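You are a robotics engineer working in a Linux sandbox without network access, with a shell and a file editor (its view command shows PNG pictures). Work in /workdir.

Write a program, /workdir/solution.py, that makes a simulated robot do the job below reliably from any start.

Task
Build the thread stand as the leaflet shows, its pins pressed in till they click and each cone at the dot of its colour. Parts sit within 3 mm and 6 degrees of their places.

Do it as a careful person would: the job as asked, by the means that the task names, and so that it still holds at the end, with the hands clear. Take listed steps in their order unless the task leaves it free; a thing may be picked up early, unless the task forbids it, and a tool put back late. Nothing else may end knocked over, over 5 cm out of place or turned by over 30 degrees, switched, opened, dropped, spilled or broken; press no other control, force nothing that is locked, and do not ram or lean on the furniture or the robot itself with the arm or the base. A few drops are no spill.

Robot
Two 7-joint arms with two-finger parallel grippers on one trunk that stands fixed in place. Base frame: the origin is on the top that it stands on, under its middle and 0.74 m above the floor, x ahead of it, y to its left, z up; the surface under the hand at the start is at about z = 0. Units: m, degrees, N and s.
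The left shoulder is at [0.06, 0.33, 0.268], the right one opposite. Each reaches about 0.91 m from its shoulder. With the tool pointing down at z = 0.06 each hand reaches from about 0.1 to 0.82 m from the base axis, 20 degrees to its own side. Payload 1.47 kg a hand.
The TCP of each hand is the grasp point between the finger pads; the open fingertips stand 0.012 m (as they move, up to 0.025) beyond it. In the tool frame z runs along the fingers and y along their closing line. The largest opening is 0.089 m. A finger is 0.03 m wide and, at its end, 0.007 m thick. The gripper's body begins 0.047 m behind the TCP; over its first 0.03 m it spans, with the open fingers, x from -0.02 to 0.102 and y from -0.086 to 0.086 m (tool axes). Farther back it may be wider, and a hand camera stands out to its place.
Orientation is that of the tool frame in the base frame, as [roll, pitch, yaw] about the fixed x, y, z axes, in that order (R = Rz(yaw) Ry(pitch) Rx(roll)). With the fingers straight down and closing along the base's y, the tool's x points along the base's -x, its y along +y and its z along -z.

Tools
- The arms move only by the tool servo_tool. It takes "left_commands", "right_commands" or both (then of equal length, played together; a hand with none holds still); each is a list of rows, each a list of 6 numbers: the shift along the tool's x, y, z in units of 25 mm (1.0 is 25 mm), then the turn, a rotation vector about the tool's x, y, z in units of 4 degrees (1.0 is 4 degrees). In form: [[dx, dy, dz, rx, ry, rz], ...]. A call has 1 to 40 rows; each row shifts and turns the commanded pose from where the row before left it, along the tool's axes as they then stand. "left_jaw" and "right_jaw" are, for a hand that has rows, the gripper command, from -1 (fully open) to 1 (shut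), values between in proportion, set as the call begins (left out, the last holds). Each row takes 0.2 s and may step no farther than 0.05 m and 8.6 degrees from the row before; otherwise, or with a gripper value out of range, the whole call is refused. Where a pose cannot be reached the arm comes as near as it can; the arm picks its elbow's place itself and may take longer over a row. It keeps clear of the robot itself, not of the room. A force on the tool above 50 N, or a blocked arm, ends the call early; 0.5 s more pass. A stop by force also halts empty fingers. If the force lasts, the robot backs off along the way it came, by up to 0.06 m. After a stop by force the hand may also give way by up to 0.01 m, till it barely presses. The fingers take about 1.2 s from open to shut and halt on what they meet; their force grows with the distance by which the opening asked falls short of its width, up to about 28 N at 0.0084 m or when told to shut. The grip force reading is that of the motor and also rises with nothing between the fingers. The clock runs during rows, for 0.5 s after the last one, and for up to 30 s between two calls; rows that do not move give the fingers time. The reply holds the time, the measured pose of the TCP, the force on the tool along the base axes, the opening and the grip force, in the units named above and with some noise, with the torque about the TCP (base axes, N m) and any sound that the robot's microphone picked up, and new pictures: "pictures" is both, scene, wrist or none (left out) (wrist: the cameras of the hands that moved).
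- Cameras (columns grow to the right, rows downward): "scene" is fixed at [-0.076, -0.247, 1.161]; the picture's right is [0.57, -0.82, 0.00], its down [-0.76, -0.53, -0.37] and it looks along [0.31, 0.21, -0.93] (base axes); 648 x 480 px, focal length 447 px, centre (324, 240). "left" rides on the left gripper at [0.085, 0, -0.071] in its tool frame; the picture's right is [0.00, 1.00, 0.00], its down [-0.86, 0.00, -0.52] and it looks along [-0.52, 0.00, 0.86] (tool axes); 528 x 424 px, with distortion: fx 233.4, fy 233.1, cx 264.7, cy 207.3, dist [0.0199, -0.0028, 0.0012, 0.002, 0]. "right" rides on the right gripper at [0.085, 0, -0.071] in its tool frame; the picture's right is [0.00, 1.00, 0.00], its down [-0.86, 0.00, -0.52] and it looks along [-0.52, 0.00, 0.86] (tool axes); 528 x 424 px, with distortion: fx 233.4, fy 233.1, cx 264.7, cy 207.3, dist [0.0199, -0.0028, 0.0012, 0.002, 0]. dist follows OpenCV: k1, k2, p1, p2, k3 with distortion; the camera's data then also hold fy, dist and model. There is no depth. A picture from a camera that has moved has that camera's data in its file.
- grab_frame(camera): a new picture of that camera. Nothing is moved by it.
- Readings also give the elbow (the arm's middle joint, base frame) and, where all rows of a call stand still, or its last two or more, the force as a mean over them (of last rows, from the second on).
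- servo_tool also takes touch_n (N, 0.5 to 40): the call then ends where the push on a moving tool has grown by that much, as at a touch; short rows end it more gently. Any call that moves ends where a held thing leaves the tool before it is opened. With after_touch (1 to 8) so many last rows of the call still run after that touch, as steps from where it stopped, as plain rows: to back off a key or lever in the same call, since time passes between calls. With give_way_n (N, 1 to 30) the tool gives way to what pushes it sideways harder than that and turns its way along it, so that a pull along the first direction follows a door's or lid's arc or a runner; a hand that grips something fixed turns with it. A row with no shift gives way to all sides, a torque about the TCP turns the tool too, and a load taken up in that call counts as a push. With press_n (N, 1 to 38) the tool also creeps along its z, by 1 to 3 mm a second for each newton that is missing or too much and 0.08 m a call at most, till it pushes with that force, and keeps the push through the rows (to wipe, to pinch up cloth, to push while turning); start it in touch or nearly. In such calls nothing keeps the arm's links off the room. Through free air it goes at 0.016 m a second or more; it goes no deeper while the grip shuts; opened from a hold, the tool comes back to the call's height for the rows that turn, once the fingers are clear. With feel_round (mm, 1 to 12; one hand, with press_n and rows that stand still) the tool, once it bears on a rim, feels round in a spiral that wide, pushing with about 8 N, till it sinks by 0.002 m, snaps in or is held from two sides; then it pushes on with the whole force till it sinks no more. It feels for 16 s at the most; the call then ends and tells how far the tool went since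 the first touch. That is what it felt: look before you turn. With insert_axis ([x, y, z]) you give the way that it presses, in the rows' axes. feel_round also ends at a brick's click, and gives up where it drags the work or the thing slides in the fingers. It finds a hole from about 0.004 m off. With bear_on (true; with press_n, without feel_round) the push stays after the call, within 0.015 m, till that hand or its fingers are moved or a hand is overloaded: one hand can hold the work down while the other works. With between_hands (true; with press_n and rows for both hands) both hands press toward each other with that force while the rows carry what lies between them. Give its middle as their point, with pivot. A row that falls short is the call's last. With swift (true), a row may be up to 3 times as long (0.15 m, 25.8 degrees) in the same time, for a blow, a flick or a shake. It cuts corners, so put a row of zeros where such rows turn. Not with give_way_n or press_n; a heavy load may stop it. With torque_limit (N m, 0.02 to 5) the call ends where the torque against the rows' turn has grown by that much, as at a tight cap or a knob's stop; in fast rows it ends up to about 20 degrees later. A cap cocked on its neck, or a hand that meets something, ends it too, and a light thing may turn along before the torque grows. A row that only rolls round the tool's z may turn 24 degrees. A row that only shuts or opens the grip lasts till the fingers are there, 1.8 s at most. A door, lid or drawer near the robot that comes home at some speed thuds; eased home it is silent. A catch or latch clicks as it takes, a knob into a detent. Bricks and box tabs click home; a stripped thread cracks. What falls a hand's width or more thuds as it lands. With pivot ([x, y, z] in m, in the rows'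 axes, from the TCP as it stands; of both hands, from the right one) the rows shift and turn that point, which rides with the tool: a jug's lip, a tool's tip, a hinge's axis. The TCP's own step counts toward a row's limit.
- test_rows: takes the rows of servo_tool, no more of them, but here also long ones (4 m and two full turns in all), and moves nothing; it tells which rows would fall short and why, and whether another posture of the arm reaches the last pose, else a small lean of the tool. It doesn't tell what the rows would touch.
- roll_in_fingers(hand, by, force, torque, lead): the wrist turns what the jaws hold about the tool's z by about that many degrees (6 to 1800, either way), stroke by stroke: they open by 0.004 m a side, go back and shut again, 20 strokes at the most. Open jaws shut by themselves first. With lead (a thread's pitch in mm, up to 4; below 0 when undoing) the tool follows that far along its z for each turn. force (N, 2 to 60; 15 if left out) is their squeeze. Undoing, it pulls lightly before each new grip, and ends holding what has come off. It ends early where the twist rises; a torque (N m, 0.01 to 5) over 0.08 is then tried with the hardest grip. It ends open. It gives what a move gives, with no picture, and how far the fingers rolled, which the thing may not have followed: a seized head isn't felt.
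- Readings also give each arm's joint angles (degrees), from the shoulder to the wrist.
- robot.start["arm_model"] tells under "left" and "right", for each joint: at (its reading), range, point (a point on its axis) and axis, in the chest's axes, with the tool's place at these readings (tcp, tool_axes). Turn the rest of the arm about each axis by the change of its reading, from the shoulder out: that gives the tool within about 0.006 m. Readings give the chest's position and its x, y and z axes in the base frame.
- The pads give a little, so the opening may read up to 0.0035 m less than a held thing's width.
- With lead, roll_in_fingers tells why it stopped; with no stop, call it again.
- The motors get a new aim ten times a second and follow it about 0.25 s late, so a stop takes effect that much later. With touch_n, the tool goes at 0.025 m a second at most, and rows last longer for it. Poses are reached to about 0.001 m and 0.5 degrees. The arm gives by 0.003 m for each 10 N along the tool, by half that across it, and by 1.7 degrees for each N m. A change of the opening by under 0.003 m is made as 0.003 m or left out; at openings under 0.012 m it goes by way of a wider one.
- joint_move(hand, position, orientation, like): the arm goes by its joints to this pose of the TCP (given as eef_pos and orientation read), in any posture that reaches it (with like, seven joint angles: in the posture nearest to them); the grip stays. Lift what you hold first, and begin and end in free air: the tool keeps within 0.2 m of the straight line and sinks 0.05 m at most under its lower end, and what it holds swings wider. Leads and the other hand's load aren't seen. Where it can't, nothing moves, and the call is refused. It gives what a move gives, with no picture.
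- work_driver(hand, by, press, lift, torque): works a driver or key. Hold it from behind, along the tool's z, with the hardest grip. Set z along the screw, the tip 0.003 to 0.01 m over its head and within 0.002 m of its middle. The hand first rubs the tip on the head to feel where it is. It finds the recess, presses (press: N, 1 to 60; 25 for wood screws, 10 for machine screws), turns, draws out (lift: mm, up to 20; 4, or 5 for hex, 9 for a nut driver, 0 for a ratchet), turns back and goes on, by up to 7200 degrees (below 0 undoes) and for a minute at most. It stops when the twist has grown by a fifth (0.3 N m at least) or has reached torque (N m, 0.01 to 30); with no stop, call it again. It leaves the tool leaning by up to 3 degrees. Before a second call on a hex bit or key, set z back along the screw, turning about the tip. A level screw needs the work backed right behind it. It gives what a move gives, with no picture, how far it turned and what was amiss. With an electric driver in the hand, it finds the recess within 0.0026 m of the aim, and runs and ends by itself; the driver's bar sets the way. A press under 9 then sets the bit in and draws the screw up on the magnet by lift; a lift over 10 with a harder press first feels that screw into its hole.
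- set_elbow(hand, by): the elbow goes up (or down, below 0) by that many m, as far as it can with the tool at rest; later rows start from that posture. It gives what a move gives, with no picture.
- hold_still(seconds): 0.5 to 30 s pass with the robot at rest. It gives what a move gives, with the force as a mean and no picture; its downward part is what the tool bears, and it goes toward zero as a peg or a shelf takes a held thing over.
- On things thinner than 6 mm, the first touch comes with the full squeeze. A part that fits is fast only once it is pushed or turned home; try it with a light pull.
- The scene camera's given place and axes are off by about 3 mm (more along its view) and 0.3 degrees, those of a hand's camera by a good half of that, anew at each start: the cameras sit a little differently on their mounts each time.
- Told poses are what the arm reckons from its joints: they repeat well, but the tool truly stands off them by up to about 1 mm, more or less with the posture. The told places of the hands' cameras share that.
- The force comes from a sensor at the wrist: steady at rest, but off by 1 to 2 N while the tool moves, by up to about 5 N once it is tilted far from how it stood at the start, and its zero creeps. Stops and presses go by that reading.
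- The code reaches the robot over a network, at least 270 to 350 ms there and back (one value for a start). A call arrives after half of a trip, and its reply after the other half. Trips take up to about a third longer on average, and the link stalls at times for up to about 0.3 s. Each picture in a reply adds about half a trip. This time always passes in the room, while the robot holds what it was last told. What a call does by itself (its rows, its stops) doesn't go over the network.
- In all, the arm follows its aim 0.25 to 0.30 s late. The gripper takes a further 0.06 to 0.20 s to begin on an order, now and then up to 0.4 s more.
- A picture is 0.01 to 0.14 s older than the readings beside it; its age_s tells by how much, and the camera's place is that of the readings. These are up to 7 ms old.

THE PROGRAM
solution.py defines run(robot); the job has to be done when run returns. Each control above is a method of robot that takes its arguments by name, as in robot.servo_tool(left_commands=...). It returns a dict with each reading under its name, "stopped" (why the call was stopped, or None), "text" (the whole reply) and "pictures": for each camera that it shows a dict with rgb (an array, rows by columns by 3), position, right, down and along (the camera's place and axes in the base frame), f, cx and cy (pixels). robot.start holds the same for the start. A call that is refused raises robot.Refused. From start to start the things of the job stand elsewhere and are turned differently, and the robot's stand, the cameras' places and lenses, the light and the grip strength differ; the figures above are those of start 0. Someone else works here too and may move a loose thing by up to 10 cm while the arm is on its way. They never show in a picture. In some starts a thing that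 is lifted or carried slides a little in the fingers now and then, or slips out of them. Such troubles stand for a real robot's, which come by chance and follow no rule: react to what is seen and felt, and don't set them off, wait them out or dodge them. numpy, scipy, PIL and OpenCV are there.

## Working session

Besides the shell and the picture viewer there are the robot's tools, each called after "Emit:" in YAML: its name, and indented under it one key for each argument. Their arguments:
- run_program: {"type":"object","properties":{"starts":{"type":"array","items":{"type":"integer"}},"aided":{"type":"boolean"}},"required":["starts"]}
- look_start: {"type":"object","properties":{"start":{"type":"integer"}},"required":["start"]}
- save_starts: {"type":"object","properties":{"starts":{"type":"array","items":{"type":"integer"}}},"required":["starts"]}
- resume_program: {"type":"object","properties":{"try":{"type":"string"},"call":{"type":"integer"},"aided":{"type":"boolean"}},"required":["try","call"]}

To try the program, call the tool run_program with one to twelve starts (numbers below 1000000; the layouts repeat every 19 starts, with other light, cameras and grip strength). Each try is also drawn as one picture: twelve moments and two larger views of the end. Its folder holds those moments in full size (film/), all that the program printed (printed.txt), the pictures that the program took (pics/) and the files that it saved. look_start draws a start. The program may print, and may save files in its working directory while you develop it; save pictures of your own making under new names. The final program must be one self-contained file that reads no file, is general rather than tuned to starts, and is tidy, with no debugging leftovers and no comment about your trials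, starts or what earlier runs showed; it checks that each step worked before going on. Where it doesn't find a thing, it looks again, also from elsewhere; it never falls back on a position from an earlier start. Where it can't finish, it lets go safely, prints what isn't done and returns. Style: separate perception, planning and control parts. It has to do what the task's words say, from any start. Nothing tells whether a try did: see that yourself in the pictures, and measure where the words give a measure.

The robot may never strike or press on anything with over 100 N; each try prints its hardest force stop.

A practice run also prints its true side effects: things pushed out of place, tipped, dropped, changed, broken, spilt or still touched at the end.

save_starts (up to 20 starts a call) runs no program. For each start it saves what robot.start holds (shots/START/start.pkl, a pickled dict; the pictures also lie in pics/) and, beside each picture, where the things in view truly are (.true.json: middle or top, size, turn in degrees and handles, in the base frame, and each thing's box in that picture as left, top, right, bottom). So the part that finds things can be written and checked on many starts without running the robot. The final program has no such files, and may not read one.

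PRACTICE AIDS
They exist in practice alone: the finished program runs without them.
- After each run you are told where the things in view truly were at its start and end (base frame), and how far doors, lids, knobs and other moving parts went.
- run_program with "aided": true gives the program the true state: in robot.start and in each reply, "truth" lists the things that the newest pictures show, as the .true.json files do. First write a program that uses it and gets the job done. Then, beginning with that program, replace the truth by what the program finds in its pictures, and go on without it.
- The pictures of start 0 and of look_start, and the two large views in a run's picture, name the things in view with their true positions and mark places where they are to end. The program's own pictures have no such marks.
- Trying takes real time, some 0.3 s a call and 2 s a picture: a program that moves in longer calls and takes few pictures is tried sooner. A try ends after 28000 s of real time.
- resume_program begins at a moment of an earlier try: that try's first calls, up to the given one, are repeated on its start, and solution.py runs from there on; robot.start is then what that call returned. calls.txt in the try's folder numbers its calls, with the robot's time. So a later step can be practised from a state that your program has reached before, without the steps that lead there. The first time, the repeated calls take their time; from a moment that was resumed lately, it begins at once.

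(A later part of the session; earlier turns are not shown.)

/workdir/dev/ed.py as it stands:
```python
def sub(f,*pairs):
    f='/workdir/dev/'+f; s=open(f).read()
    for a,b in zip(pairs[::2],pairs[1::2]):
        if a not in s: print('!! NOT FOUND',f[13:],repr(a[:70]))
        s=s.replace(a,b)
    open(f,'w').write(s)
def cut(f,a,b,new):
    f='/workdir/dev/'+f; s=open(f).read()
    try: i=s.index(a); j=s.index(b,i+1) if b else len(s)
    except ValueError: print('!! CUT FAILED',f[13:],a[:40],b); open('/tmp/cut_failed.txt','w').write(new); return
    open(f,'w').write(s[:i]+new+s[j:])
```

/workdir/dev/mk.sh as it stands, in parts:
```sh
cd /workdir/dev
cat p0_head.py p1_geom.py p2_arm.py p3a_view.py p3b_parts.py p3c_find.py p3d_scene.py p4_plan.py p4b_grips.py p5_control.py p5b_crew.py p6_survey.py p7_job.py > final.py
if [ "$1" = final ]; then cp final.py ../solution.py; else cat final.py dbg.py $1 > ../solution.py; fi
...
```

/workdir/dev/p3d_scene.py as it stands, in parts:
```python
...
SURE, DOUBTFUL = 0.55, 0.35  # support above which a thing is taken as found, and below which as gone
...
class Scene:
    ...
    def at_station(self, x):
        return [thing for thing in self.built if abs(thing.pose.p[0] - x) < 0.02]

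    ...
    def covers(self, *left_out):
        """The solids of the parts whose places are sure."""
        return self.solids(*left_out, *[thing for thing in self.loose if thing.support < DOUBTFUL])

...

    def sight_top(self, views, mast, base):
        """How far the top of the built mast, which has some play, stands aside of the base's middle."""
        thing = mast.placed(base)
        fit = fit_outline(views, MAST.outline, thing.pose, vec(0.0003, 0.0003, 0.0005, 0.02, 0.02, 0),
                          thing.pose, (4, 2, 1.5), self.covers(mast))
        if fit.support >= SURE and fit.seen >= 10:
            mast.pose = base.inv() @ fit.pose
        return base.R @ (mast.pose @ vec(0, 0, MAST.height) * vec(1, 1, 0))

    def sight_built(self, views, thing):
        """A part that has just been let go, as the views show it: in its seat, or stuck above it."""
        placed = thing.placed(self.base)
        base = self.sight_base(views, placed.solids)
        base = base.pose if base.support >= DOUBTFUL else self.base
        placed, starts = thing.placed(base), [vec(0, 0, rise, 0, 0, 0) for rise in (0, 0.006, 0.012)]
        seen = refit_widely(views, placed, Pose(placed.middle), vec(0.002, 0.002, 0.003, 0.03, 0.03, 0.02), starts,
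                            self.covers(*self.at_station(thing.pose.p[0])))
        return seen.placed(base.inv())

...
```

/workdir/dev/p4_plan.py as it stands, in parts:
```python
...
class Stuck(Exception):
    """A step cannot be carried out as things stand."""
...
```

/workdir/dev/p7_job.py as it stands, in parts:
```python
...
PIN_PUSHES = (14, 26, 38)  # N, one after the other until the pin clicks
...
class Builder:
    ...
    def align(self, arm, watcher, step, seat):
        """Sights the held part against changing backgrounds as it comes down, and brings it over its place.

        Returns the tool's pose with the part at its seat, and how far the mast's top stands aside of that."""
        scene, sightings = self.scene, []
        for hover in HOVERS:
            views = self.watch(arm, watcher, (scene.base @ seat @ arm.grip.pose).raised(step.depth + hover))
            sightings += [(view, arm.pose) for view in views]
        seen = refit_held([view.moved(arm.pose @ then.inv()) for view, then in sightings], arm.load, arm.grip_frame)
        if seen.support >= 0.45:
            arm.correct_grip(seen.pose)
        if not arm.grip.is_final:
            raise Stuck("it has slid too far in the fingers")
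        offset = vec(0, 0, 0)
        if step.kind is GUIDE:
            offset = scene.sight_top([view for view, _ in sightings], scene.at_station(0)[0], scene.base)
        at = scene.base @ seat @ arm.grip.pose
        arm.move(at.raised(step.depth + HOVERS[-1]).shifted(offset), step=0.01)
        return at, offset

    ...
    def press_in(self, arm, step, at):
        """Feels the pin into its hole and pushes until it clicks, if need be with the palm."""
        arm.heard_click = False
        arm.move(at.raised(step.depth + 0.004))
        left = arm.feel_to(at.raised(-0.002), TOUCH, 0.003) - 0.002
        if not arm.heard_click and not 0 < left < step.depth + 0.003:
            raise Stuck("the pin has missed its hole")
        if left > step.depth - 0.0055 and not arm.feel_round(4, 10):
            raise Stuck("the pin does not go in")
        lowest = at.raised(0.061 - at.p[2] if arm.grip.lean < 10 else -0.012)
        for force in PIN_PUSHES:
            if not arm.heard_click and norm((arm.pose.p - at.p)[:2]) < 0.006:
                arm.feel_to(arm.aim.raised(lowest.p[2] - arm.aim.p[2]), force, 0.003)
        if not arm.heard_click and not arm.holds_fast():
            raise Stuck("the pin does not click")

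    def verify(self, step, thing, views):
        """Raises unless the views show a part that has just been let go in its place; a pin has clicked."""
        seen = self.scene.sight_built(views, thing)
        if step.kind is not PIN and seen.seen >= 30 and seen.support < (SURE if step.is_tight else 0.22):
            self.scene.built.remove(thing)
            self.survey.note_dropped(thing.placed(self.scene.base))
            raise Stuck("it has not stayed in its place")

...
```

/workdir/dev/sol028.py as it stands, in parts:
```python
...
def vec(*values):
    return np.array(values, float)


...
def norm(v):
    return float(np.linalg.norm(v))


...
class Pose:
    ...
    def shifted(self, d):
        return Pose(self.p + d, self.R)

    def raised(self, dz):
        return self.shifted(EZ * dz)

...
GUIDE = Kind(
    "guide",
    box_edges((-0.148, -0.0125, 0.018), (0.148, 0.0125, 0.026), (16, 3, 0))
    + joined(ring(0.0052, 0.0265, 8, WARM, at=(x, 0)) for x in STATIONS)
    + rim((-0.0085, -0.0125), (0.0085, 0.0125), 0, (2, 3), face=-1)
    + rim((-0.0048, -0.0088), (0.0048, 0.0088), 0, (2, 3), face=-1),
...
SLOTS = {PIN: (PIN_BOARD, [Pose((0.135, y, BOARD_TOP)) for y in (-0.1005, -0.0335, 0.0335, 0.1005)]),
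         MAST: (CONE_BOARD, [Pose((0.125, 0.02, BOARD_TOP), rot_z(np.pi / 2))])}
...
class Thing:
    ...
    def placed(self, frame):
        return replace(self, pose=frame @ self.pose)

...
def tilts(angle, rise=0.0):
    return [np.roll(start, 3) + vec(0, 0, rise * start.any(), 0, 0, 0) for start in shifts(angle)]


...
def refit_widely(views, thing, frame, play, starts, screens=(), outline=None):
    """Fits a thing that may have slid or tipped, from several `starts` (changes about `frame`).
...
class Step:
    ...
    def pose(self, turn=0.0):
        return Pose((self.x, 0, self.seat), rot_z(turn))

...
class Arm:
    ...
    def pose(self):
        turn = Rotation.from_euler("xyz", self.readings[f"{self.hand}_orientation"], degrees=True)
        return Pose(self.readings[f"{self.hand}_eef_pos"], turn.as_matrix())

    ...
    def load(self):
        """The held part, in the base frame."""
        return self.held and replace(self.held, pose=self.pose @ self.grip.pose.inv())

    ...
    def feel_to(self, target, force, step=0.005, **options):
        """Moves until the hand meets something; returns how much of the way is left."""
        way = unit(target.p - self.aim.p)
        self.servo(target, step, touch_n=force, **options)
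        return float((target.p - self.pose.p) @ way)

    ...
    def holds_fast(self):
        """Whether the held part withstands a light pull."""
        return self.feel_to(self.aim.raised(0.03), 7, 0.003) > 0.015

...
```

View /workdir/view/a.png

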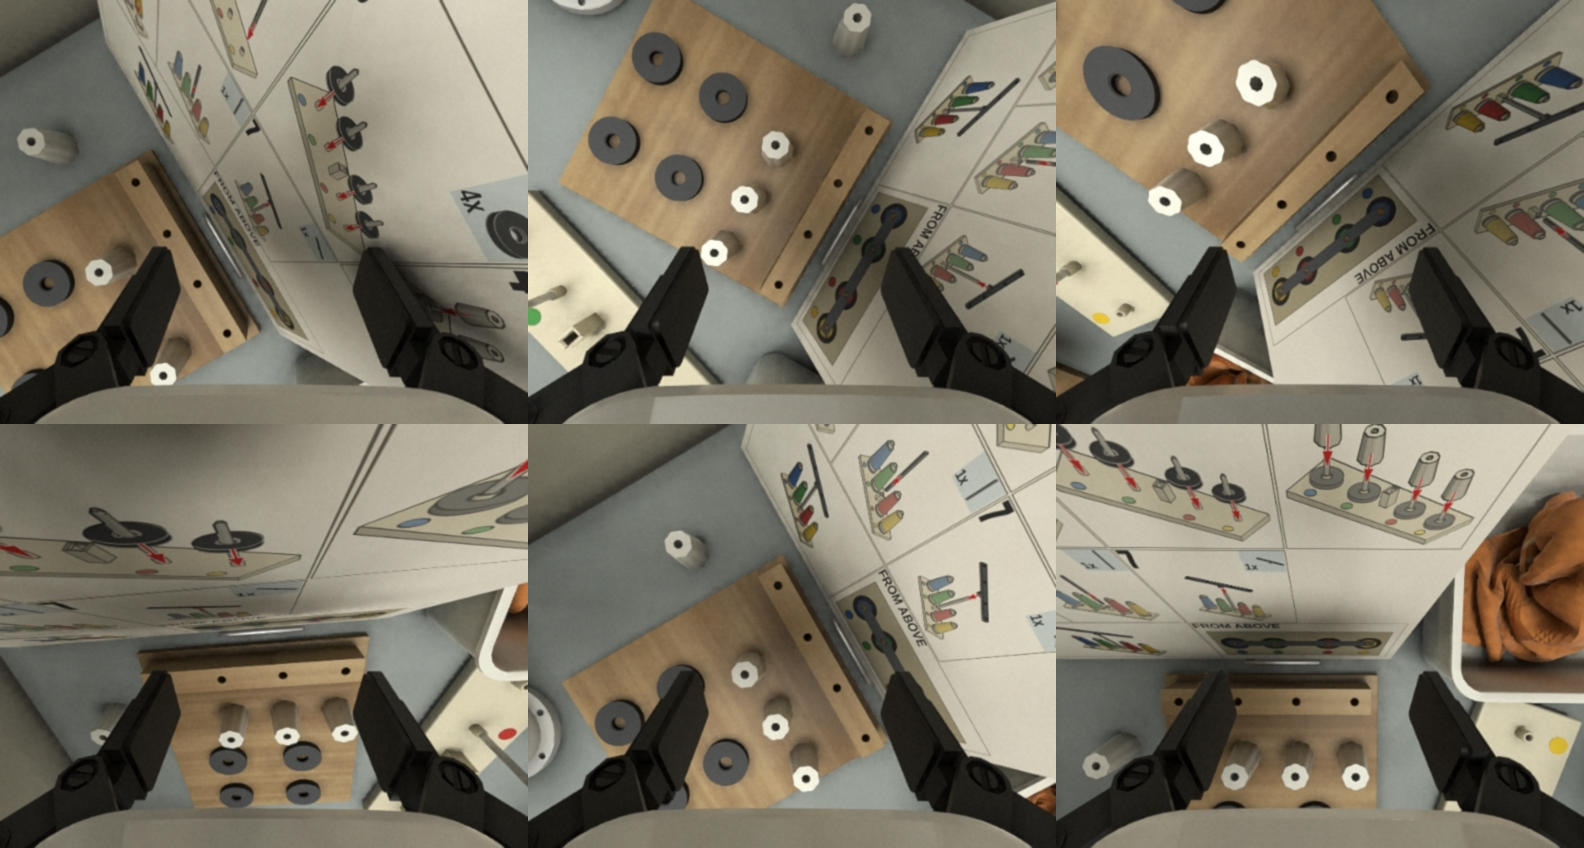

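```bash
cd /workdir/dev; python3 - <<'E'
from ed import *
cut('p3d_scene.py','    def sight_top(self','    def sight_built','''    def sight_top(self, views, rod, screens):
        """How far the top of a built pin or mast, which has some play, stands aside of its foot."""
        upright, height = rod.placed(self.base), rod.kind.height
        seen = refit_widely(views, upright, upright.pose, vec(0.0003, 0.0003, 0.0005, 0.03, 0.03, 0),
                            tilts(0.005 / height), self.covers(rod) + screens)
        is_clear = seen.support >= SURE and seen.seen >= 30
        return is_clear * height * seen.pose.axis * vec(1, 1, 0)

''')
sub('p7_job.py','''        Returns the tool's pose with the part at its seat, and how far the mast's top stands aside of that."""
        scene, sightings = self.scene, []
''','''        Returns the tool's pose with the part at its seat, and how far the rod that it goes on leans aside."""
        scene, sightings, offset = self.scene, [], vec(0, 0, 0)
''','''            sightings += [(view, arm.pose) for view in views]
''','''            if not sightings and step.kind not in SLOTS:
                offset = scene.sight_top(views, scene.at_station(step.x)[0], arm.load.solids)
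            sightings += [(view, arm.pose) for view in views]
''','''        offset = vec(0, 0, 0)
        if step.kind is GUIDE:
            offset = scene.sight_top([view for view, _ in sightings], scene.at_station(0)[0], scene.base)
''','','''        lowest = at.raised(0.061 - at.p[2] if arm.grip.lean < 10 else -0.012)
        for force in PIN_PUSHES:
            if not arm.heard_click and norm((arm.pose.p - at.p)[:2]) < 0.006:
                arm.feel_to(arm.aim.raised(lowest.p[2] - arm.aim.p[2]), force, 0.003)
        if not arm.heard_click and not arm.holds_fast():
            raise Stuck("the pin does not click")
''','''        lowest = 0.061 if arm.grip.lean < 10 else at.p[2] - 0.012
        for force in PIN_PUSHES:
            if not arm.heard_click:
                self.set_upright(arm, at)
                arm.feel_to(arm.aim.raised(lowest - arm.aim.p[2]), force, 0.003)
        if not arm.heard_click and not arm.holds_fast():
            raise Stuck("the pin does not click")
        self.set_upright(arm, at)

    def set_upright(self, arm, at):
        """Brings the fingers back over the hole that the held pin's foot is in."""
        aside = (at.p - arm.pose.p) * vec(1, 1, 0)
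        if norm(aside) > 0.01 and not arm.heard_click:
            raise Stuck("the pin has gone down beside its hole")
        if norm(aside) > 0.002:
            arm.feel_to(arm.aim.shifted(0.75 * aside), 8, 0.001)
''','(SURE if step.is_tight else 0.22)','(SURE if step.is_tight else 0.3)')
E
sh mk.sh trace.py; sed -n 1,140p p4_plan.py; grep -n "def hand_spheres" -B2 -A28 p2_arm.py; grep -n "    def plan" -A32 p5b_crew.py
```

```text
# =====================================================================================
# Planning: free space, postures and paths
# =====================================================================================


class Stuck(Exception):
    """A step cannot be carried out as things stand."""


SIGHT = 0.04  # gaps wider than this do not matter
ROOMY = 0.012  # a hand that has this much room is content


def sphere_gap(a, ra, b, rb):
    square = (a ** 2).sum(-1)[..., None] + (b ** 2).sum(-1)[..., None, :] - 2 * a @ np.swapaxes(b, -1, -2)
    return (np.sqrt(np.maximum(square, 0)) - ra[:, None] - rb).min((-1, -2))


def gap_between(a, b):
    return float(sphere_gap(a[:, :3], a[:, 3], b[:, :3], b[:, 3]))


class Space:
    """What one arm has to keep clear of; on a stroke, the hand may pass close by the `near` solids."""

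    def __init__(self, hand, solids, near, other_arm):
        self.hand, self.solids, self.spheres = hand, solids + near, other_arm
        self.allowance = np.repeat([0, ROOMY], [len(solids), len(near)])
        middles = np.array([solid.pose.p for solid in self.solids])
        extents = np.array([np.abs(solid.pose.R) @ solid.half for solid in self.solids])
        self.low, self.high = middles - extents, middles + extents

    def _gap(self, centres, radii, lenient=False):
        points, r = centres.reshape(-1, 3), np.tile(radii, len(centres))
        gap = np.full(len(points), SIGHT)
        low, high = points.min(0) - radii.max() - SIGHT, points.max(0) + radii.max() + SIGHT
        for k in np.flatnonzero(((self.high > low) & (self.low < high)).all(1)):
            distance = self.solids[k].distance(points) - r
            gap = np.minimum(gap, distance + lenient * self.allowance[k] * (distance > 0))
        gap = gap.reshape(len(centres), -1).min(1)
        reach = self.spheres[:, 3:]
        near = self.spheres[((self.spheres[:, :3] + reach > low) & (self.spheres[:, :3] - reach < high)).all(1)]
        if len(near):
            gap = np.minimum(gap, sphere_gap(centres, radii, near[:, :3], near[:, 3]) - 0.006)
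        return gap

    def tool_gap(self, poses, tool):
        """Least gap between the hand alone and the things around it, over the poses."""
        return self._gap(np.stack([pose @ tool[:, :3] for pose in poses]), tool[:, 3], True).min()

    def arm_gap(self, q, tool, with_tool=True):
        """Gap between the arm and everything else, itself included, in each posture."""
        links = placed_spheres(self.hand, np.atleast_2d(q), tool)
        gaps = [self._gap(*link) - 0.004 for link in links[1:6]]
        gaps += [np.minimum(sphere_gap(*links[i], *links[j]) - room, SIGHT) for (i, j), room in LINK_PAIRS.items()]
        if with_tool:
            gaps.append(self._gap(*links[6]))
        return np.min(gaps, 0)


@dataclass
class Stroke:
    """One way to run the tool along straight lines through `poses`; its work is done at the second one.

    Once planned, it has the arm's postures at its beginning and at its work."""
    poses: list
    tool: np.ndarray
    cost: float = 0.0
    grip: object = None
    postures: tuple = ()

    @property
    def work(self):
        return self.poses[:2][-1]


def samples_along(poses):
    out = [poses[0]]
    for a, b in zip(poses, poses[1:]):
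        count = int(np.ceil(max(norm(b.p - a.p) / 0.012, a.turn_to(b) / 5)))
        out += [a.toward(b, (i + 1) / count) for i in range(count)]
    return out


def posture_cost(hand, q):
    """Prefers the plain posture, away from joint limits and from a stretched or folded arm."""
    weakest = np.linalg.svd(jacobian(hand, q), compute_uv=False)[..., -1]
    return (4 * np.maximum(0.25 - limit_margin(q), 0) + 40 * np.maximum(0.05 - weakest, 0)
            + 3 * np.maximum(np.abs(q[..., 1]) - 0.9, 0) + 0.15 * np.abs(q[..., 4]) + 0.15 * np.abs(q[..., 2]))


def run_along(space, poses, tool, postures, caution=1.0):
    """What it costs to run the tool through the poses from each posture, and where the arm ends.

    The cost is infinite where the arm cannot."""
    q, left, costs, ends = postures, np.arange(len(postures)), np.zeros(len(postures)), postures.copy()
    samples = samples_along(poses)
    for index, pose in enumerate(samples):
        if not len(q):
            break
        before = q
        q, missed = follow(space.hand, q, pose, 2)
        free = (missed < 5e-4) & (limit_margin(q) > 0.07 * caution) & (np.abs(q - before).max(1) < 0.3 - 0.1 * caution)
        if index % 3 == 0 or index == len(samples) - 1:
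            gap = space.arm_gap(q, tool, with_tool=False)
            free &= gap > 0.005 * caution - 0.003
            costs[left] = np.maximum(costs[left], 3 * np.maximum(1 - gap / 0.025, 0) ** 2 + posture_cost(space.hand, q))
        costs[left[~free]] = np.inf
        q, left = q[free], left[free]
    ends[left] = q
    return costs, ends


def with_best_posture(space, stroke, postures, cost_to):
    """The stroke in the cheapest of the postures for its work, and with that added to its cost."""
    costs, entries = run_along(space, stroke.poses[1::-1], stroke.tool, postures)
    free = np.isfinite(costs)
    if len(stroke.poses) > 2:
        costs[free] = np.maximum(costs[free], run_along(space, stroke.poses[1:], stroke.tool, postures[free])[0])
    costs += cost_to(entries) + 4 * np.maximum(0.12 - np.abs(entries[:, 1]), 0)
    best = costs.argmin()
    return replace(stroke, cost=stroke.cost + costs[best], postures=(entries[best], postures[best]))


def travel_cost(start, is_loaded, postures):
    """A wrist that bends over to its other side swings the tool high and wide, which a load is spared."""
    swing = 2.5 * (postures[:, 5] * start[5] < 0) if is_loaded else 0.6 * (postures[:, 5] < 0)
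    return swing + 0.4 * np.linalg.norm((postures - start) * JOINT_COST, axis=1)


def best_stroke(space, strokes, cost_to, least=0.002):
    """The cheapest of the strokes that the whole arm can run freely, or None; `cost_to` rates the way to postures."""
    best = Stroke([], None, np.inf)
    for tier, group in itertools.groupby(sorted(strokes, key=lambda s: s.cost), lambda s: int(s.cost)):
        if tier + 0.5 > best.cost:
            break
        options = []
        for stroke in group:
            postures = postures_for(space.hand, stroke.work)
            gap = space.tool_gap(samples_along(stroke.poses), stroke.tool) if len(postures) else -1
60-
61-@functools.lru_cache(maxsize=None)
62:def hand_spheres(opening):
63-    """The gripper and its camera as spheres in the tool frame."""
64-    tip, half = fingertip(opening), opening / 2
65-    parts = [beads((0, 0, -0.15), (0, 0, -0.115), 0.039),
66-             beads((0, -0.022, -0.1), (0, 0.022, -0.1), 0.033),
67-             beads((0, -0.03, -0.073), (0, 0.03, -0.073), 0.027),
68-             beads((0.022, -0.04, -0.0555), (0.022, 0.04, -0.0555), 0.0095, 0.01),
69-             beads((-0.04, 0, -0.11), (-0.04, 0, -0.095), 0.024),
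70-             beads((0.04, 0, -0.115), (0.075, 0, -0.092), 0.011),
71-             beads((0.092, 0, -0.082), (0.092, 0, -0.082), 0.023)]
72-    for s in (-1, 1):
73-        for x in (-0.0115, 0, 0.0115):
74-            y = s * (half + 0.0035)
75-            parts.append(beads((x, y, tip - 0.0035), (x, y, tip - 0.009), 0.0036, 0.006))
76-        for x in (-0.009, 0.009):
77-            y = s * (half + 0.007)
78-            parts.append(beads((x, y, tip - 0.017), (x, y, tip - 0.036), 0.007, 0.01))
79-            parts.append(beads((1.6 * x, s * 0.041, -0.059), (1.6 * x, s * 0.041, -0.059), 0.012))
80-        knuckle = (0, s * (half + 0.034), tip - 0.076)
81-        parts.append(beads((0, s * (half + 0.013), tip - 0.048), knuckle, 0.013, 0.012))
82-        parts.append(beads(knuckle, (0, s * 0.045, -0.087), 0.011, 0.014)[1:])
83-    return np.vstack(parts)
84-
85-
86-def joints_from(hand, reading):
87-    return np.radians(JOINT_SIGN[hand] * np.array(reading) + JOINT_ZERO)
88-
89-
90-def joints_as_read(hand, q):
35:    def plan(self, arm, strokes, near=(), beside=NO_SPHERES, least=0.002):
36-        """The best of the strokes, or None.
37-
38-        Those like one that has just been tried count as worse, as do those at which the other arm cannot give way."""
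39-        def wariness(pose):
40-            tries = sum(hand == arm.hand and norm(pose.p - before.p) < 0.03 and pose.turn_to(before) < 35
41-                        for hand, before in self.tried)
42-            return 1.5 * tries + 40 * max(0.25 - norm((pose.p - SHOULDER[self.other(arm).hand])[:2]), 0)
43-
44-        strokes = [replace(stroke, cost=stroke.cost + wariness(stroke.work)) for stroke in strokes]
45-        cost_to = functools.partial(travel_cost, arm.q, arm.held is not None)
46-        return best_stroke(self.space(arm, beside, near), strokes, cost_to, least)
47-
48-    def travel(self, arm, posture):
49-        for attempt in range(5):
50-            if postures_alike(arm.hand, arm.q, posture):
51-                return
52-            space = self.space(arm, self.other(arm).spheres(), avoided=[LOW_AIR])
53-            path = PathFinder(space, arm.hull(), arm.q, posture, self.random, arm.held is not None).find(attempt < 2)
54-            if path and all(arm.swing_to(q) for a, b in zip(path, path[1:])
55-                            for q in split_for_joint_move(arm.hand, a, b)):
56-                return
57-            if not path and attempt:
58-                break
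59-        raise Stuck(f"the {arm.hand} arm finds no way")
60-
61-    def begin(self, arm, stroke, near=()):
62-        """Takes the arm to the beginning of a stroke, and makes sure that it can run it from there."""
63-        self.tried.append((arm.hand, stroke.work))
64-        self.make_room(arm, stroke)
65-        self.travel(arm, stroke.postures[0])
66-        space = self.space(arm, self.other(arm).spheres(), near)
67-        if np.isinf(run_along(space, stroke.poses, stroke.tool, arm.q[None], caution=0.0)[0][0]):
```

```bash
cd /workdir/dev; ls; cat all.sh; cat mk.sh; wc -l p*.py; awk 'length>120' p*.py | head
```

```text
all.sh
cam.py
carry.py
chk.py
cs.py
dbg.py
ed.py
evc.py
evc2.py
evc3.py
evh.py
evheld.py
evp.py
evp2.py
evpad.py
evr.py
evr2.py
evtop.py
evtop2.py
extract.py
fake.py
final.py
final015.py
final024.py
flip.py
flip2.py
grab.py
heldset.py
hull.py
kin0.py
l17.py
lay.py
mk.sh
mont.py
old3
p0_head.py
p1_geom.py
p2_arm.py
p3a_view.py
p3b_parts.py
p3c_find.py
p3d_scene.py
p4_plan.py
p4b_grips.py
p5_control.py
p5b_crew.py
p6_survey.py
p7_job.py
padcases.pkl
pics.py
py
rect.py
rp.py
sol017.py
sol018.py
sol019.py
sol020.py
sol021.py
sol022.py
sol023.py
sol028.py
stress.py
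t1.py
t2.py
t3.py
t4.py
t5.py
tf.sh
tr.sh
trace.py
vt.py
why.py
x1.py
x2.py
x2all.py
x3.py
x3all.py
x4.py
x4all.py
x5.py
x5all.py
x6.py
x6all.py
xlib.py
xlib2.py
xlib3.py
xup.py
(python3 fake.py 0 1 2 3 4 5 6 7 8 9 > /tmp/a.txt 2>&1 &  python3 fake.py 10 11 12 13 14 15 16 17 18 > /tmp/b.txt 2>&1; wait); cat /tmp/a.txt /tmp/b.txt | sed 's/has come to a posture that does not serve/BADPOSTURE/g; s/post_watcher/pw/g; s/neither hand can get at/NOHAND/g' | cut -c1-220
cd /workdir/dev
cat p0_head.py p1_geom.py p2_arm.py p3a_view.py p3b_parts.py p3c_find.py p3d_scene.py p4_plan.py p4b_grips.py p5_control.py p5b_crew.py p6_survey.py p7_job.py > final.py
if [ "$1" = final ]; then cp final.py ../solution.py; else cat final.py dbg.py $1 > ../solution.py; fi
python3 -m pyflakes final.py 2>/dev/null; python3 -c "import final"
     5 p0_head.py
   145 p1_geom.py
   198 p2_arm.py
   328 p3a_view.py
   175 p3b_parts.py
   281 p3c_find.py
   330 p3d_scene.py
   244 p4_plan.py
   284 p4b_grips.py
   151 p5_control.py
   167 p5b_crew.py
   163 p6_survey.py
   440 p7_job.py
    15 pics.py
  2926 total
```

```bash
cd /workdir/dev; cat p7_job.py
```

```text
# =====================================================================================
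# The job: taking parts and changing the grip on them
# =====================================================================================

TOUCH = 5  # N


class Handler:
    """Gets a part into a hand, in a grip with which it can be built in."""

    def __init__(self, crew, survey):
        self.crew, self.survey, self.scene = crew, survey, crew.scene

    def fetch(self, step):
        """Returns the arm that holds a part for the step."""
        for _ in range(8):
            arm = next((arm for arm in self.crew.arms if arm.held), None)
            if arm is None:
                self.pick_up(self.survey.find(step.kind, step.hue, self.scene.base @ step.pose().p))
            elif (arm.held.kind, arm.held.hue) != (step.kind, step.hue):
                self.put_down(arm)
            elif arm.grip.is_final:
                return arm
            elif not self.hand_over(arm):
                self.put_down(arm)
        raise Stuck(f"no grip on the {step.kind.name} serves")

    def plan_pick(self, thing):
        """(arm, stroke) of the best way to pick a part up, or None."""
        plans, levels = [], self.scene.levels_under(thing)
        for play, final in itertools.product(PLAYS, (True, False)):
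            strokes = picking_strokes(thing, levels, play, final)
            for arm in self.crew.nearest_first(thing.middle):
                plans += [(arm, stroke) for stroke in [self.crew.plan(arm, strokes, [thing])] if stroke]
                if any(stroke.cost < 4 for _, stroke in plans):
                    break
            if any(stroke.cost < (8 if final else 16) for _, stroke in plans):
                break
        return min(plans, key=lambda plan: plan[1].cost, default=None)

    def pick_up(self, things):
        """Takes the first of the parts that a hand can get at. Failing that, takes what is in the way, or shoves.

        A part that lies on the base goes before any other, lest it be built over."""
        things = [thing for thing in things if PLATE_TOP in self.scene.levels_under(thing)] or things
        for thing in itertools.chain(things, self.blockers(things[0])):
            plan = self.plan_pick(thing)
            if plan:
                return self.take(*plan, thing)
        return self.shove(things[0])

    def blockers(self, thing):
        """The loose parts without which a hand could get at a part."""
        neighbours = [other for other in self.scene.loose if other is not thing and other.rest != IN_SLOT
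                      and norm(other.middle - thing.middle) < 0.1 + other.kind.half_length + thing.kind.half_length]
        neighbours.sort(key=lambda other: norm(other.middle - thing.middle))
        for count in range(1, len(neighbours) + 1):
            with self.scene.without(neighbours[:count]):
                is_free = self.plan_pick(thing)
            if is_free:
                yield from reversed(neighbours[:count])
                return

    def shove(self, thing):
        """Pushes a lying part, or drags a pad, away from what it lies against."""
        crew, scene = self.crew, self.scene
        is_long = thing.rest == "lying" or not thing.kind.is_round and thing.rest in thing.kind.rests
        with scene.without([thing]):
            strokes = [stroke for level in scene.levels_under(thing) if is_long
                       for stroke in shoving_strokes(thing, level, scene.room_at)]
            strokes += dragging_strokes(thing, scene.ways_out(thing)) if thing.kind is PAD else []
            plans = [(arm, crew.plan(arm, strokes, least=0.0005)) for arm in crew.arms]
        arm, stroke = min(plans, key=lambda plan: plan[1].cost if plan[1] else np.inf)
        if stroke is None:
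            self.survey.note_missed(thing)
            raise Stuck(f"neither hand can get at the {thing.kind.name}")
        crew.begin(arm, stroke)
        planned = frame_of(thing)
        self.sight([crew.look(arm, opening=0.0)], thing)
        _, start, *path, _ = [frame_of(thing) @ planned.inv() @ pose for pose in stroke.poses]
        if arm.feel_to(start, TOUCH) < 0.003:
            self.survey.note_gone(thing)
            for pose in path:
                if arm.feel_to(pose, TOUCH) > 0.003:
                    break
        crew.rise()

    def sight(self, views, thing):
        """Fits a loose part to close views; raises if it, or anything else in view, is not where it was.

        An upright rod still fits half way when its board has been moved along the line of sight."""
        for gone in self.scene.check(views[-1], thing):
            self.survey.note_gone(gone)
        seen = self.scene.sight_loose(views, thing, 0.004, self.scene.screens(thing))
        if seen.support >= (SURE if thing.rest == IN_SLOT and not self.survey.has_missed(thing) else DOUBTFUL):
            thing.pose = seen.pose
        elif seen.seen >= 0.2 * len(thing.kind.outline):
            self.survey.note_missed(thing)
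        if self.survey.lost:
            raise Stuck(f"a {self.survey.lost[0][0].name} is not where it was")

    def take(self, arm, stroke, thing):
        """Runs a picking stroke: closes in on the part by sight, grips it, and lifts it."""
        crew, grip = self.crew, stroke.grip
        thing.pose = stroke.work @ grip.pose.inv()
        crew.begin(arm, stroke, [thing])
        views = [crew.look(arm, opening=grip.opening)]
        self.sight(views, thing)
        at = thing.pose @ grip.pose
        views.append(crew.look(arm, at.shifted(-0.055 * at.axis), step=0.02))
        self.sight(views, thing)
        stroke = pick_stroke(thing, grip)
        if not crew.can_run(arm, stroke, [thing]):
            raise Stuck(f"the {thing.kind.name} lies otherwise than it seemed from afar")
        _, at, lifted = stroke.poses
        try:
            if arm.feel_to(at, TOUCH, wait=1, pictures="wrist") > 0.003:
                raise Stuck(f"the fingers met something on their way to the {thing.kind.name}")
            seen = refit([crew.view(arm)], thing, 0.002, screens=self.scene.screens(thing))
            if seen.support < 0.25 and seen.seen >= 12 or norm(seen.middle - thing.middle) > 0.005:
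                raise Stuck(f"the {thing.kind.name} is not between the fingers")
            self.close_on(arm, thing, grip)
        except Stuck:
            if thing.rest not in (IN_BASE, DROPPED):
                self.survey.note_missed(thing)
            arm.servo(arm.aim, opening=grip.opening, wait=1)
            arm.feel_to(arm.aim.shifted(-0.06 * arm.aim.axis), 20)
            raise
        self.scene.loose.remove(thing)
        arm.move(lifted, step=0.02)

    def close_on(self, arm, thing, grip):
        if not arm.close(thing.kind, grip.hold.width):
            raise Stuck(f"the fingers did not close on the {thing.kind.name}")
        off = (thing.pose @ grip.pose).inv() @ arm.pose.p
        arm.held, arm.grip = thing, replace(grip, pose=grip.pose @ Pose(off * vec(1, 0, 1)))

    def hand_over(self, giver):
        """Passes the held part to the other hand; False if there is no way to do so."""
        crew, taker = self.crew, self.crew.other(giver)
        plans = []
        for give, take in itertools.islice(meeting_strokes(giver.hand, giver.held.kind, giver.grip), 54):
            give = crew.plan(giver, [replace(give, tool=giver.hull())], least=0.02)
            if give:
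                load = replace(giver.held, pose=give.work @ giver.grip.pose.inv())
                beside = arm_spheres(giver.hand, give.postures[1], hand_spheres(giver.opening))
                take = crew.plan(taker, [take], [load], beside)
                plans += [(give, take)] if take else []
            if len(plans) > 5:
                break
        if not plans:
            return False
        give, take = min(plans, key=lambda plan: plan[0].cost + plan[1].cost)
        crew.begin(giver, give)
        crew.begin(taker, take)
        self.take_from(giver, taker, take.grip)
        giver.release()
        giver.move(giver.aim.shifted(-0.08 * giver.aim.axis), step=0.015)
        return True

    def take_from(self, giver, taker, grip):
        crew = self.crew
        views = [crew.look(giver), crew.look(taker, opening=grip.opening)]
        thing = refit_held(views, giver.load, giver.grip_frame)
        thing = thing if thing.support >= DOUBTFUL else giver.load
        at = thing.pose @ grip.pose
        try:
            taker.move(at.shifted(-0.09 * at.axis))
            if taker.feel_to(at, TOUCH) > 0.003:
                raise Stuck(f"the fingers met something on their way to the {thing.kind.name}")
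            self.close_on(taker, thing, grip)
        except Stuck:
            taker.servo(taker.aim, opening=grip.opening, wait=1)
            taker.move(at.shifted(-0.11 * at.axis), step=0.015)
            raise

    def lay_aside(self, arm):
        if arm.held:
            self.put_down(arm)

    def put_down(self, arm):
        """Lays the held part in an open place."""
        crew, kind = self.crew, arm.held.kind
        spots = self.scene.open_spots(kind, SHOULDER[arm.hand] * vec(0, 0.7, 0) + 0.34 * EX)
        stroke = crew.plan(arm, resting_strokes(spots, kind, arm.grip), least=0.001)
        if stroke is None:
            raise Stuck(f"there is no place to put the {kind.name} down")
        crew.begin(arm, stroke)
        arm.move(stroke.work.raised(0.025), step=0.015)
        arm.feel_to(stroke.work.raised(-0.005), 3, 0.003)
        self.survey.note_dropped(arm.load)
        arm.release()
        for pose in retreat_from(arm.aim):
            arm.move(pose, step=0.015)


# =====================================================================================
# The job: building
# =====================================================================================

ATTEMPTS = 10
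ATTEMPTS_IN_ONE_GRIP = 4
HOVERS = (0.04, 0.027, 0.014)  # heights over its place at which a held part is sighted
PIN_PUSHES = (14, 26, 38)  # N, one after the other until the pin clicks
PECKS = [vec(0, 0, 0)] + [rot_z(k * 2.4) @ EX * 0.0011 * np.sqrt(k + 1) for k in range(1, 9)]


class Builder:
    """Carries out the steps one by one, and tries a step anew where it fails."""

    def __init__(self, robot):
        self.scene = Scene()
        self.crew = Crew(robot, self.scene)
        self.survey = Survey(self.crew)
        self.handler = Handler(self.crew, self.survey)

    def carry_out(self, step):
        self.crew.tried, taken = [], []
        for arm in self.crew.arms:
            arm.heard_click = False
        for attempt in range(ATTEMPTS):
            try:
                if not self.scene.is_built(step.kind, step.x) and not self.has_fallen_into_place(step):
                    arm = self.handler.fetch(step)
                    taken.append(arm.held)
                    if taken.count(arm.held) == ATTEMPTS_IN_ONE_GRIP + 1:
                        self.handler.put_down(arm)
                        arm = self.handler.fetch(step)
                    self.build_in(arm, step, attempt > 0)
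                print(f"{step}: done")
                return
            except NotFound:
                raise
            except Stuck as trouble:
                print(f"{step}: {trouble}")
                self.recover(trouble)
        raise Stuck(f"{ATTEMPTS} attempts at the {step} have failed")

    def recover(self, trouble):
        for _ in range(3):
            try:
                if isinstance(trouble, Slipped):
                    self.survey.note_dropped(trouble.arm.load)
                    trouble.arm.release()
                return self.crew.rise()
            except Stuck as further:
                trouble = further

    def has_fallen_into_place(self, step):
        """Whether a part that was lost over its place is in it; a pin has to have clicked."""
        scene, thing = self.scene, Thing(step.kind, step.pose(), hue=step.hue)
        middle = thing.placed(scene.base).middle
        elsewhere = [(kind, point) for kind, point in self.survey.lost
                     if kind is not step.kind or norm((point - middle)[:2]) > 0.05]
        if len(elsewhere) == len(self.survey.lost):
            return False
        scene.built.append(thing)
        try:
            if step.kind is PIN:
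                arrived = any(arm.heard_click for arm in self.crew.arms)
            else:
                views = self.survey.views_across(middle)
                arrived = bool(views) and scene.sight_built(views, thing).support >= (SURE if step.is_tight else 0.42)
        finally:
            scene.built.remove(thing)
        if arrived:
            scene.built.append(thing)
            scene.forget_unsure(step.kind)
            self.survey.lost = elsewhere
        return arrived

    def sight_base(self, views, screens):
        """The base's pose as close views show it; raises if it has to be found anew."""
        seen = self.scene.sight_base(views, screens)
        if seen.seen < 30:
            return self.scene.base
        if seen.support < DOUBTFUL:
            self.survey.lost.append((BASE, self.scene.base.p))
            raise Stuck("the base is not where it was")
        self.scene.move_fixture(BASE, seen.pose)
        return seen.pose

    def gauge(self, arm, step):
        """Feels how far a held rod has slid in the fingers, by setting it lightly on the plate beside its place."""
        stroke = self.crew.plan(arm, [stroke for y in (-0.026, 0.026) for stroke in
                                      building_strokes(self.scene.base @ Pose((0, y, 0)), step, arm.grip)])
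        if stroke:
            self.crew.begin(arm, stroke)
            arm.feel_to(stroke.work.raised(-0.012), TOUCH, 0.003)
            arm.correct_grip(arm.load.pose.raised(PLATE_TOP - arm.load.pose.p[2]))
            self.crew.rise()

    def build_in(self, arm, step, is_wary):
        crew, scene = self.crew, self.scene
        self.survey.look_for_lost()
        if is_wary and step.kind in SLOTS:
            self.gauge(arm, step)
        near = scene.at_station(step.x)
        stroke = crew.plan(arm, building_strokes(scene.base, step, arm.grip), near)
        if stroke is None:
            self.handler.put_down(arm)
            raise Stuck(f"the {arm.hand} hand cannot get to the place")
        seat = scene.base.inv() @ stroke.work @ arm.grip.pose.inv()
        crew.begin(arm, stroke, near)
        base = self.sight_base([crew.look(arm)], arm.load.solids)
        arm.move((base @ seat @ arm.grip.pose).raised(step.depth + HOVERS[0]), step=0.015, touch_n=TOUCH)
        watcher = None
        if is_wary or step.is_tight:
            watcher = crew.post_watcher(arm, base @ vec(step.x, 0, step.mouth), stroke, scene.covers(*near))
        at, offset = self.align(arm, watcher, step, seat)
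        if step.kind is PIN:
            self.press_in(arm, step, at)
        else:
            self.slip_on(arm, step, at, offset)
        if step.kind is MAST:
            self.check_foot(arm, watcher)
        thing = replace(arm.held, pose=seat.raised(-step.drop), rest="standing")
        scene.built.append(thing)
        self.verify(step, thing, self.let_go(arm))

    def let_go(self, arm):
        """Opens the hand and takes it away; returns views of the part that it leaves."""
        middle = arm.load.middle
        arm.release()
        try:
            return [self.crew.look(arm, pose, step=0.015) for pose in retreat_from(arm.aim)]
        except Stuck:
            self.crew.rise()
            return self.survey.views_across(middle) or [self.crew.look(arm)]

    def watch(self, arm, watcher, target=None):
        """Views of the held part over the base, by the own camera and by the watcher's; brings the base up to date."""
        views = [self.crew.look(arm, target, step=0.01, touch_n=TOUCH)]
        base = self.sight_base(views, arm.load.solids)
        if watcher:
            view = self.crew.look(watcher)
            views += [view] if self.scene.anchor(view, base, arm.load.solids) else []
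        return views

    def align(self, arm, watcher, step, seat):
        """Sights the held part against changing backgrounds as it comes down, and brings it over its place.

        Returns the tool's pose with the part at its seat, and how far the rod that it goes on leans aside."""
        scene, sightings, offset = self.scene, [], vec(0, 0, 0)
        for hover in HOVERS:
            views = self.watch(arm, watcher, (scene.base @ seat @ arm.grip.pose).raised(step.depth + hover))
            if not sightings and step.kind not in SLOTS:
                offset = scene.sight_top(views, scene.at_station(step.x)[0], arm.load.solids)
            sightings += [(view, arm.pose) for view in views]
        seen = refit_held([view.moved(arm.pose @ then.inv()) for view, then in sightings], arm.load, arm.grip_frame)
        if seen.support >= 0.45:
            arm.correct_grip(seen.pose)
        if not arm.grip.is_final:
            raise Stuck("it has slid too far in the fingers")
        at = scene.base @ seat @ arm.grip.pose
        arm.move(at.raised(step.depth + HOVERS[-1]).shifted(offset), step=0.01)
        return at, offset

    def check_foot(self, arm, watcher):
        """Raises if the held mast has gone down beside its socket, where it gets just as deep as in it."""
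        views = self.watch(arm, watcher)
        seen = refit_held(views, arm.load, arm.grip_frame, self.scene.screens())
        if len(views) > 1 and seen.support >= SURE and norm((seen.pose.p - self.scene.base.p)[:2]) > 0.008:
            arm.correct_grip(seen.pose)
            raise Stuck("it has gone down beside its socket")

    def slip_on(self, arm, step, at, offset):
        """Lowers the held part into its place, trying places close by where it does not drop in.

        A loose part that is well down its pin may stop short by as much as it has slid in the fingers."""
        for peck in PECKS:
            mouth = at.raised(step.depth).shifted(offset + peck)
            arm.move(mouth.raised(0.007))
            if arm.feel_to(mouth.raised(-0.008), TOUCH, 0.002) < 0.002:
                break
            arm.move(arm.aim.raised(0.006))
        else:
            raise Stuck("it does not go in")
        below = at.shifted(peck / 2).raised(-0.002)
        if arm.feel_to(below, TOUCH) > 0.005 and arm.feel_to(below, 12) > (0.009 if step.is_tight else 0.025):
            raise Stuck("it does not go all the way down")

    def press_in(self, arm, step, at):
        """Feels the pin into its hole and pushes until it clicks, if need be with the palm."""
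        arm.heard_click = False
        arm.move(at.raised(step.depth + 0.004))
        left = arm.feel_to(at.raised(-0.002), TOUCH, 0.003) - 0.002
        if not arm.heard_click and not 0 < left < step.depth + 0.003:
            raise Stuck("the pin has missed its hole")
        if left > step.depth - 0.0055 and not arm.feel_round(4, 10):
            raise Stuck("the pin does not go in")
        lowest = 0.061 if arm.grip.lean < 10 else at.p[2] - 0.012
        for force in PIN_PUSHES:
            if not arm.heard_click:
                self.set_upright(arm, at)
                arm.feel_to(arm.aim.raised(lowest - arm.aim.p[2]), force, 0.003)
        if not arm.heard_click and not arm.holds_fast():
            raise Stuck("the pin does not click")
        self.set_upright(arm, at)

    def set_upright(self, arm, at):
        """Brings the fingers back over the hole that the held pin's foot is in."""
        aside = (at.p - arm.pose.p) * vec(1, 1, 0)
        if norm(aside) > 0.01 and not arm.heard_click:
            raise Stuck("the pin has gone down beside its hole")
        if norm(aside) > 0.002:
            arm.feel_to(arm.aim.shifted(0.75 * aside), 8, 0.001)

    def verify(self, step, thing, views):
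        """Raises unless the views show a part that has just been let go in its place; a pin has clicked."""
        seen = self.scene.sight_built(views, thing)
        if step.kind is not PIN and seen.seen >= 30 and seen.support < (SURE if step.is_tight else 0.3):
            self.scene.built.remove(thing)
            self.survey.note_dropped(thing.placed(self.scene.base))
            raise Stuck("it has not stayed in its place")

    def stand_back(self):
        """Lays down whatever is still held and takes both hands away from the work."""
        for arm in self.crew.arms:
            for action in (self.handler.lay_aside, self.crew.withdraw):
                try:
                    action(arm)
                except Stuck as trouble:
                    print(f"standing back: {trouble}")
                    self.recover(trouble)


def run(robot):
    builder = Builder(robot)
    steps = None
    try:
        builder.survey.take_stock()
        steps = building_steps(builder.scene.dot_hues)
        while steps:
            builder.carry_out(steps[0])
            steps.pop(0)
        print("The thread stand is built.")
    except Stuck as trouble:
        print(f"Giving up: {trouble}. Not done: {', '.join(map(str, steps)) if steps else 'all steps'}.")
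    builder.stand_back()
```

```bash
cd /workdir/dev; sh mk.sh final; cp final.py final029.py; time sh all.sh
```

```text
0 True cpu 55 calls 455 jm 129 hand_over True
1 True cpu 38 calls 397 jm 78 
2 True cpu 44 calls 434 jm 108 hand_over True
3 True cpu 39 calls 419 jm 100 
4 True cpu 40 calls 398 jm 79 
5 True cpu 37 calls 404 jm 78 hand_over True
6 True cpu 40 calls 391 jm 72 
7 True cpu 47 calls 400 jm 81 
8 True cpu 40 calls 402 jm 83 
9 True cpu 55 calls 413 jm 87 hand_over True
10 True cpu 46 calls 439 jm 113 hand_over True
11 True cpu 43 calls 396 jm 70 hand_over True
12 True cpu 56 calls 421 jm 95 hand_over True
13 True cpu 44 calls 415 jm 96 
14 True cpu 67 calls 412 jm 86 hand_over True
15 True cpu 52 calls 415 jm 89 hand_over True
16 True cpu 38 calls 383 jm 64 
17 True cpu 62 calls 389 jm 70 
18 True cpu 46 calls 406 jm 87 
real	8m46.358s
user	14m47.854s
sys	0m2.791s
```

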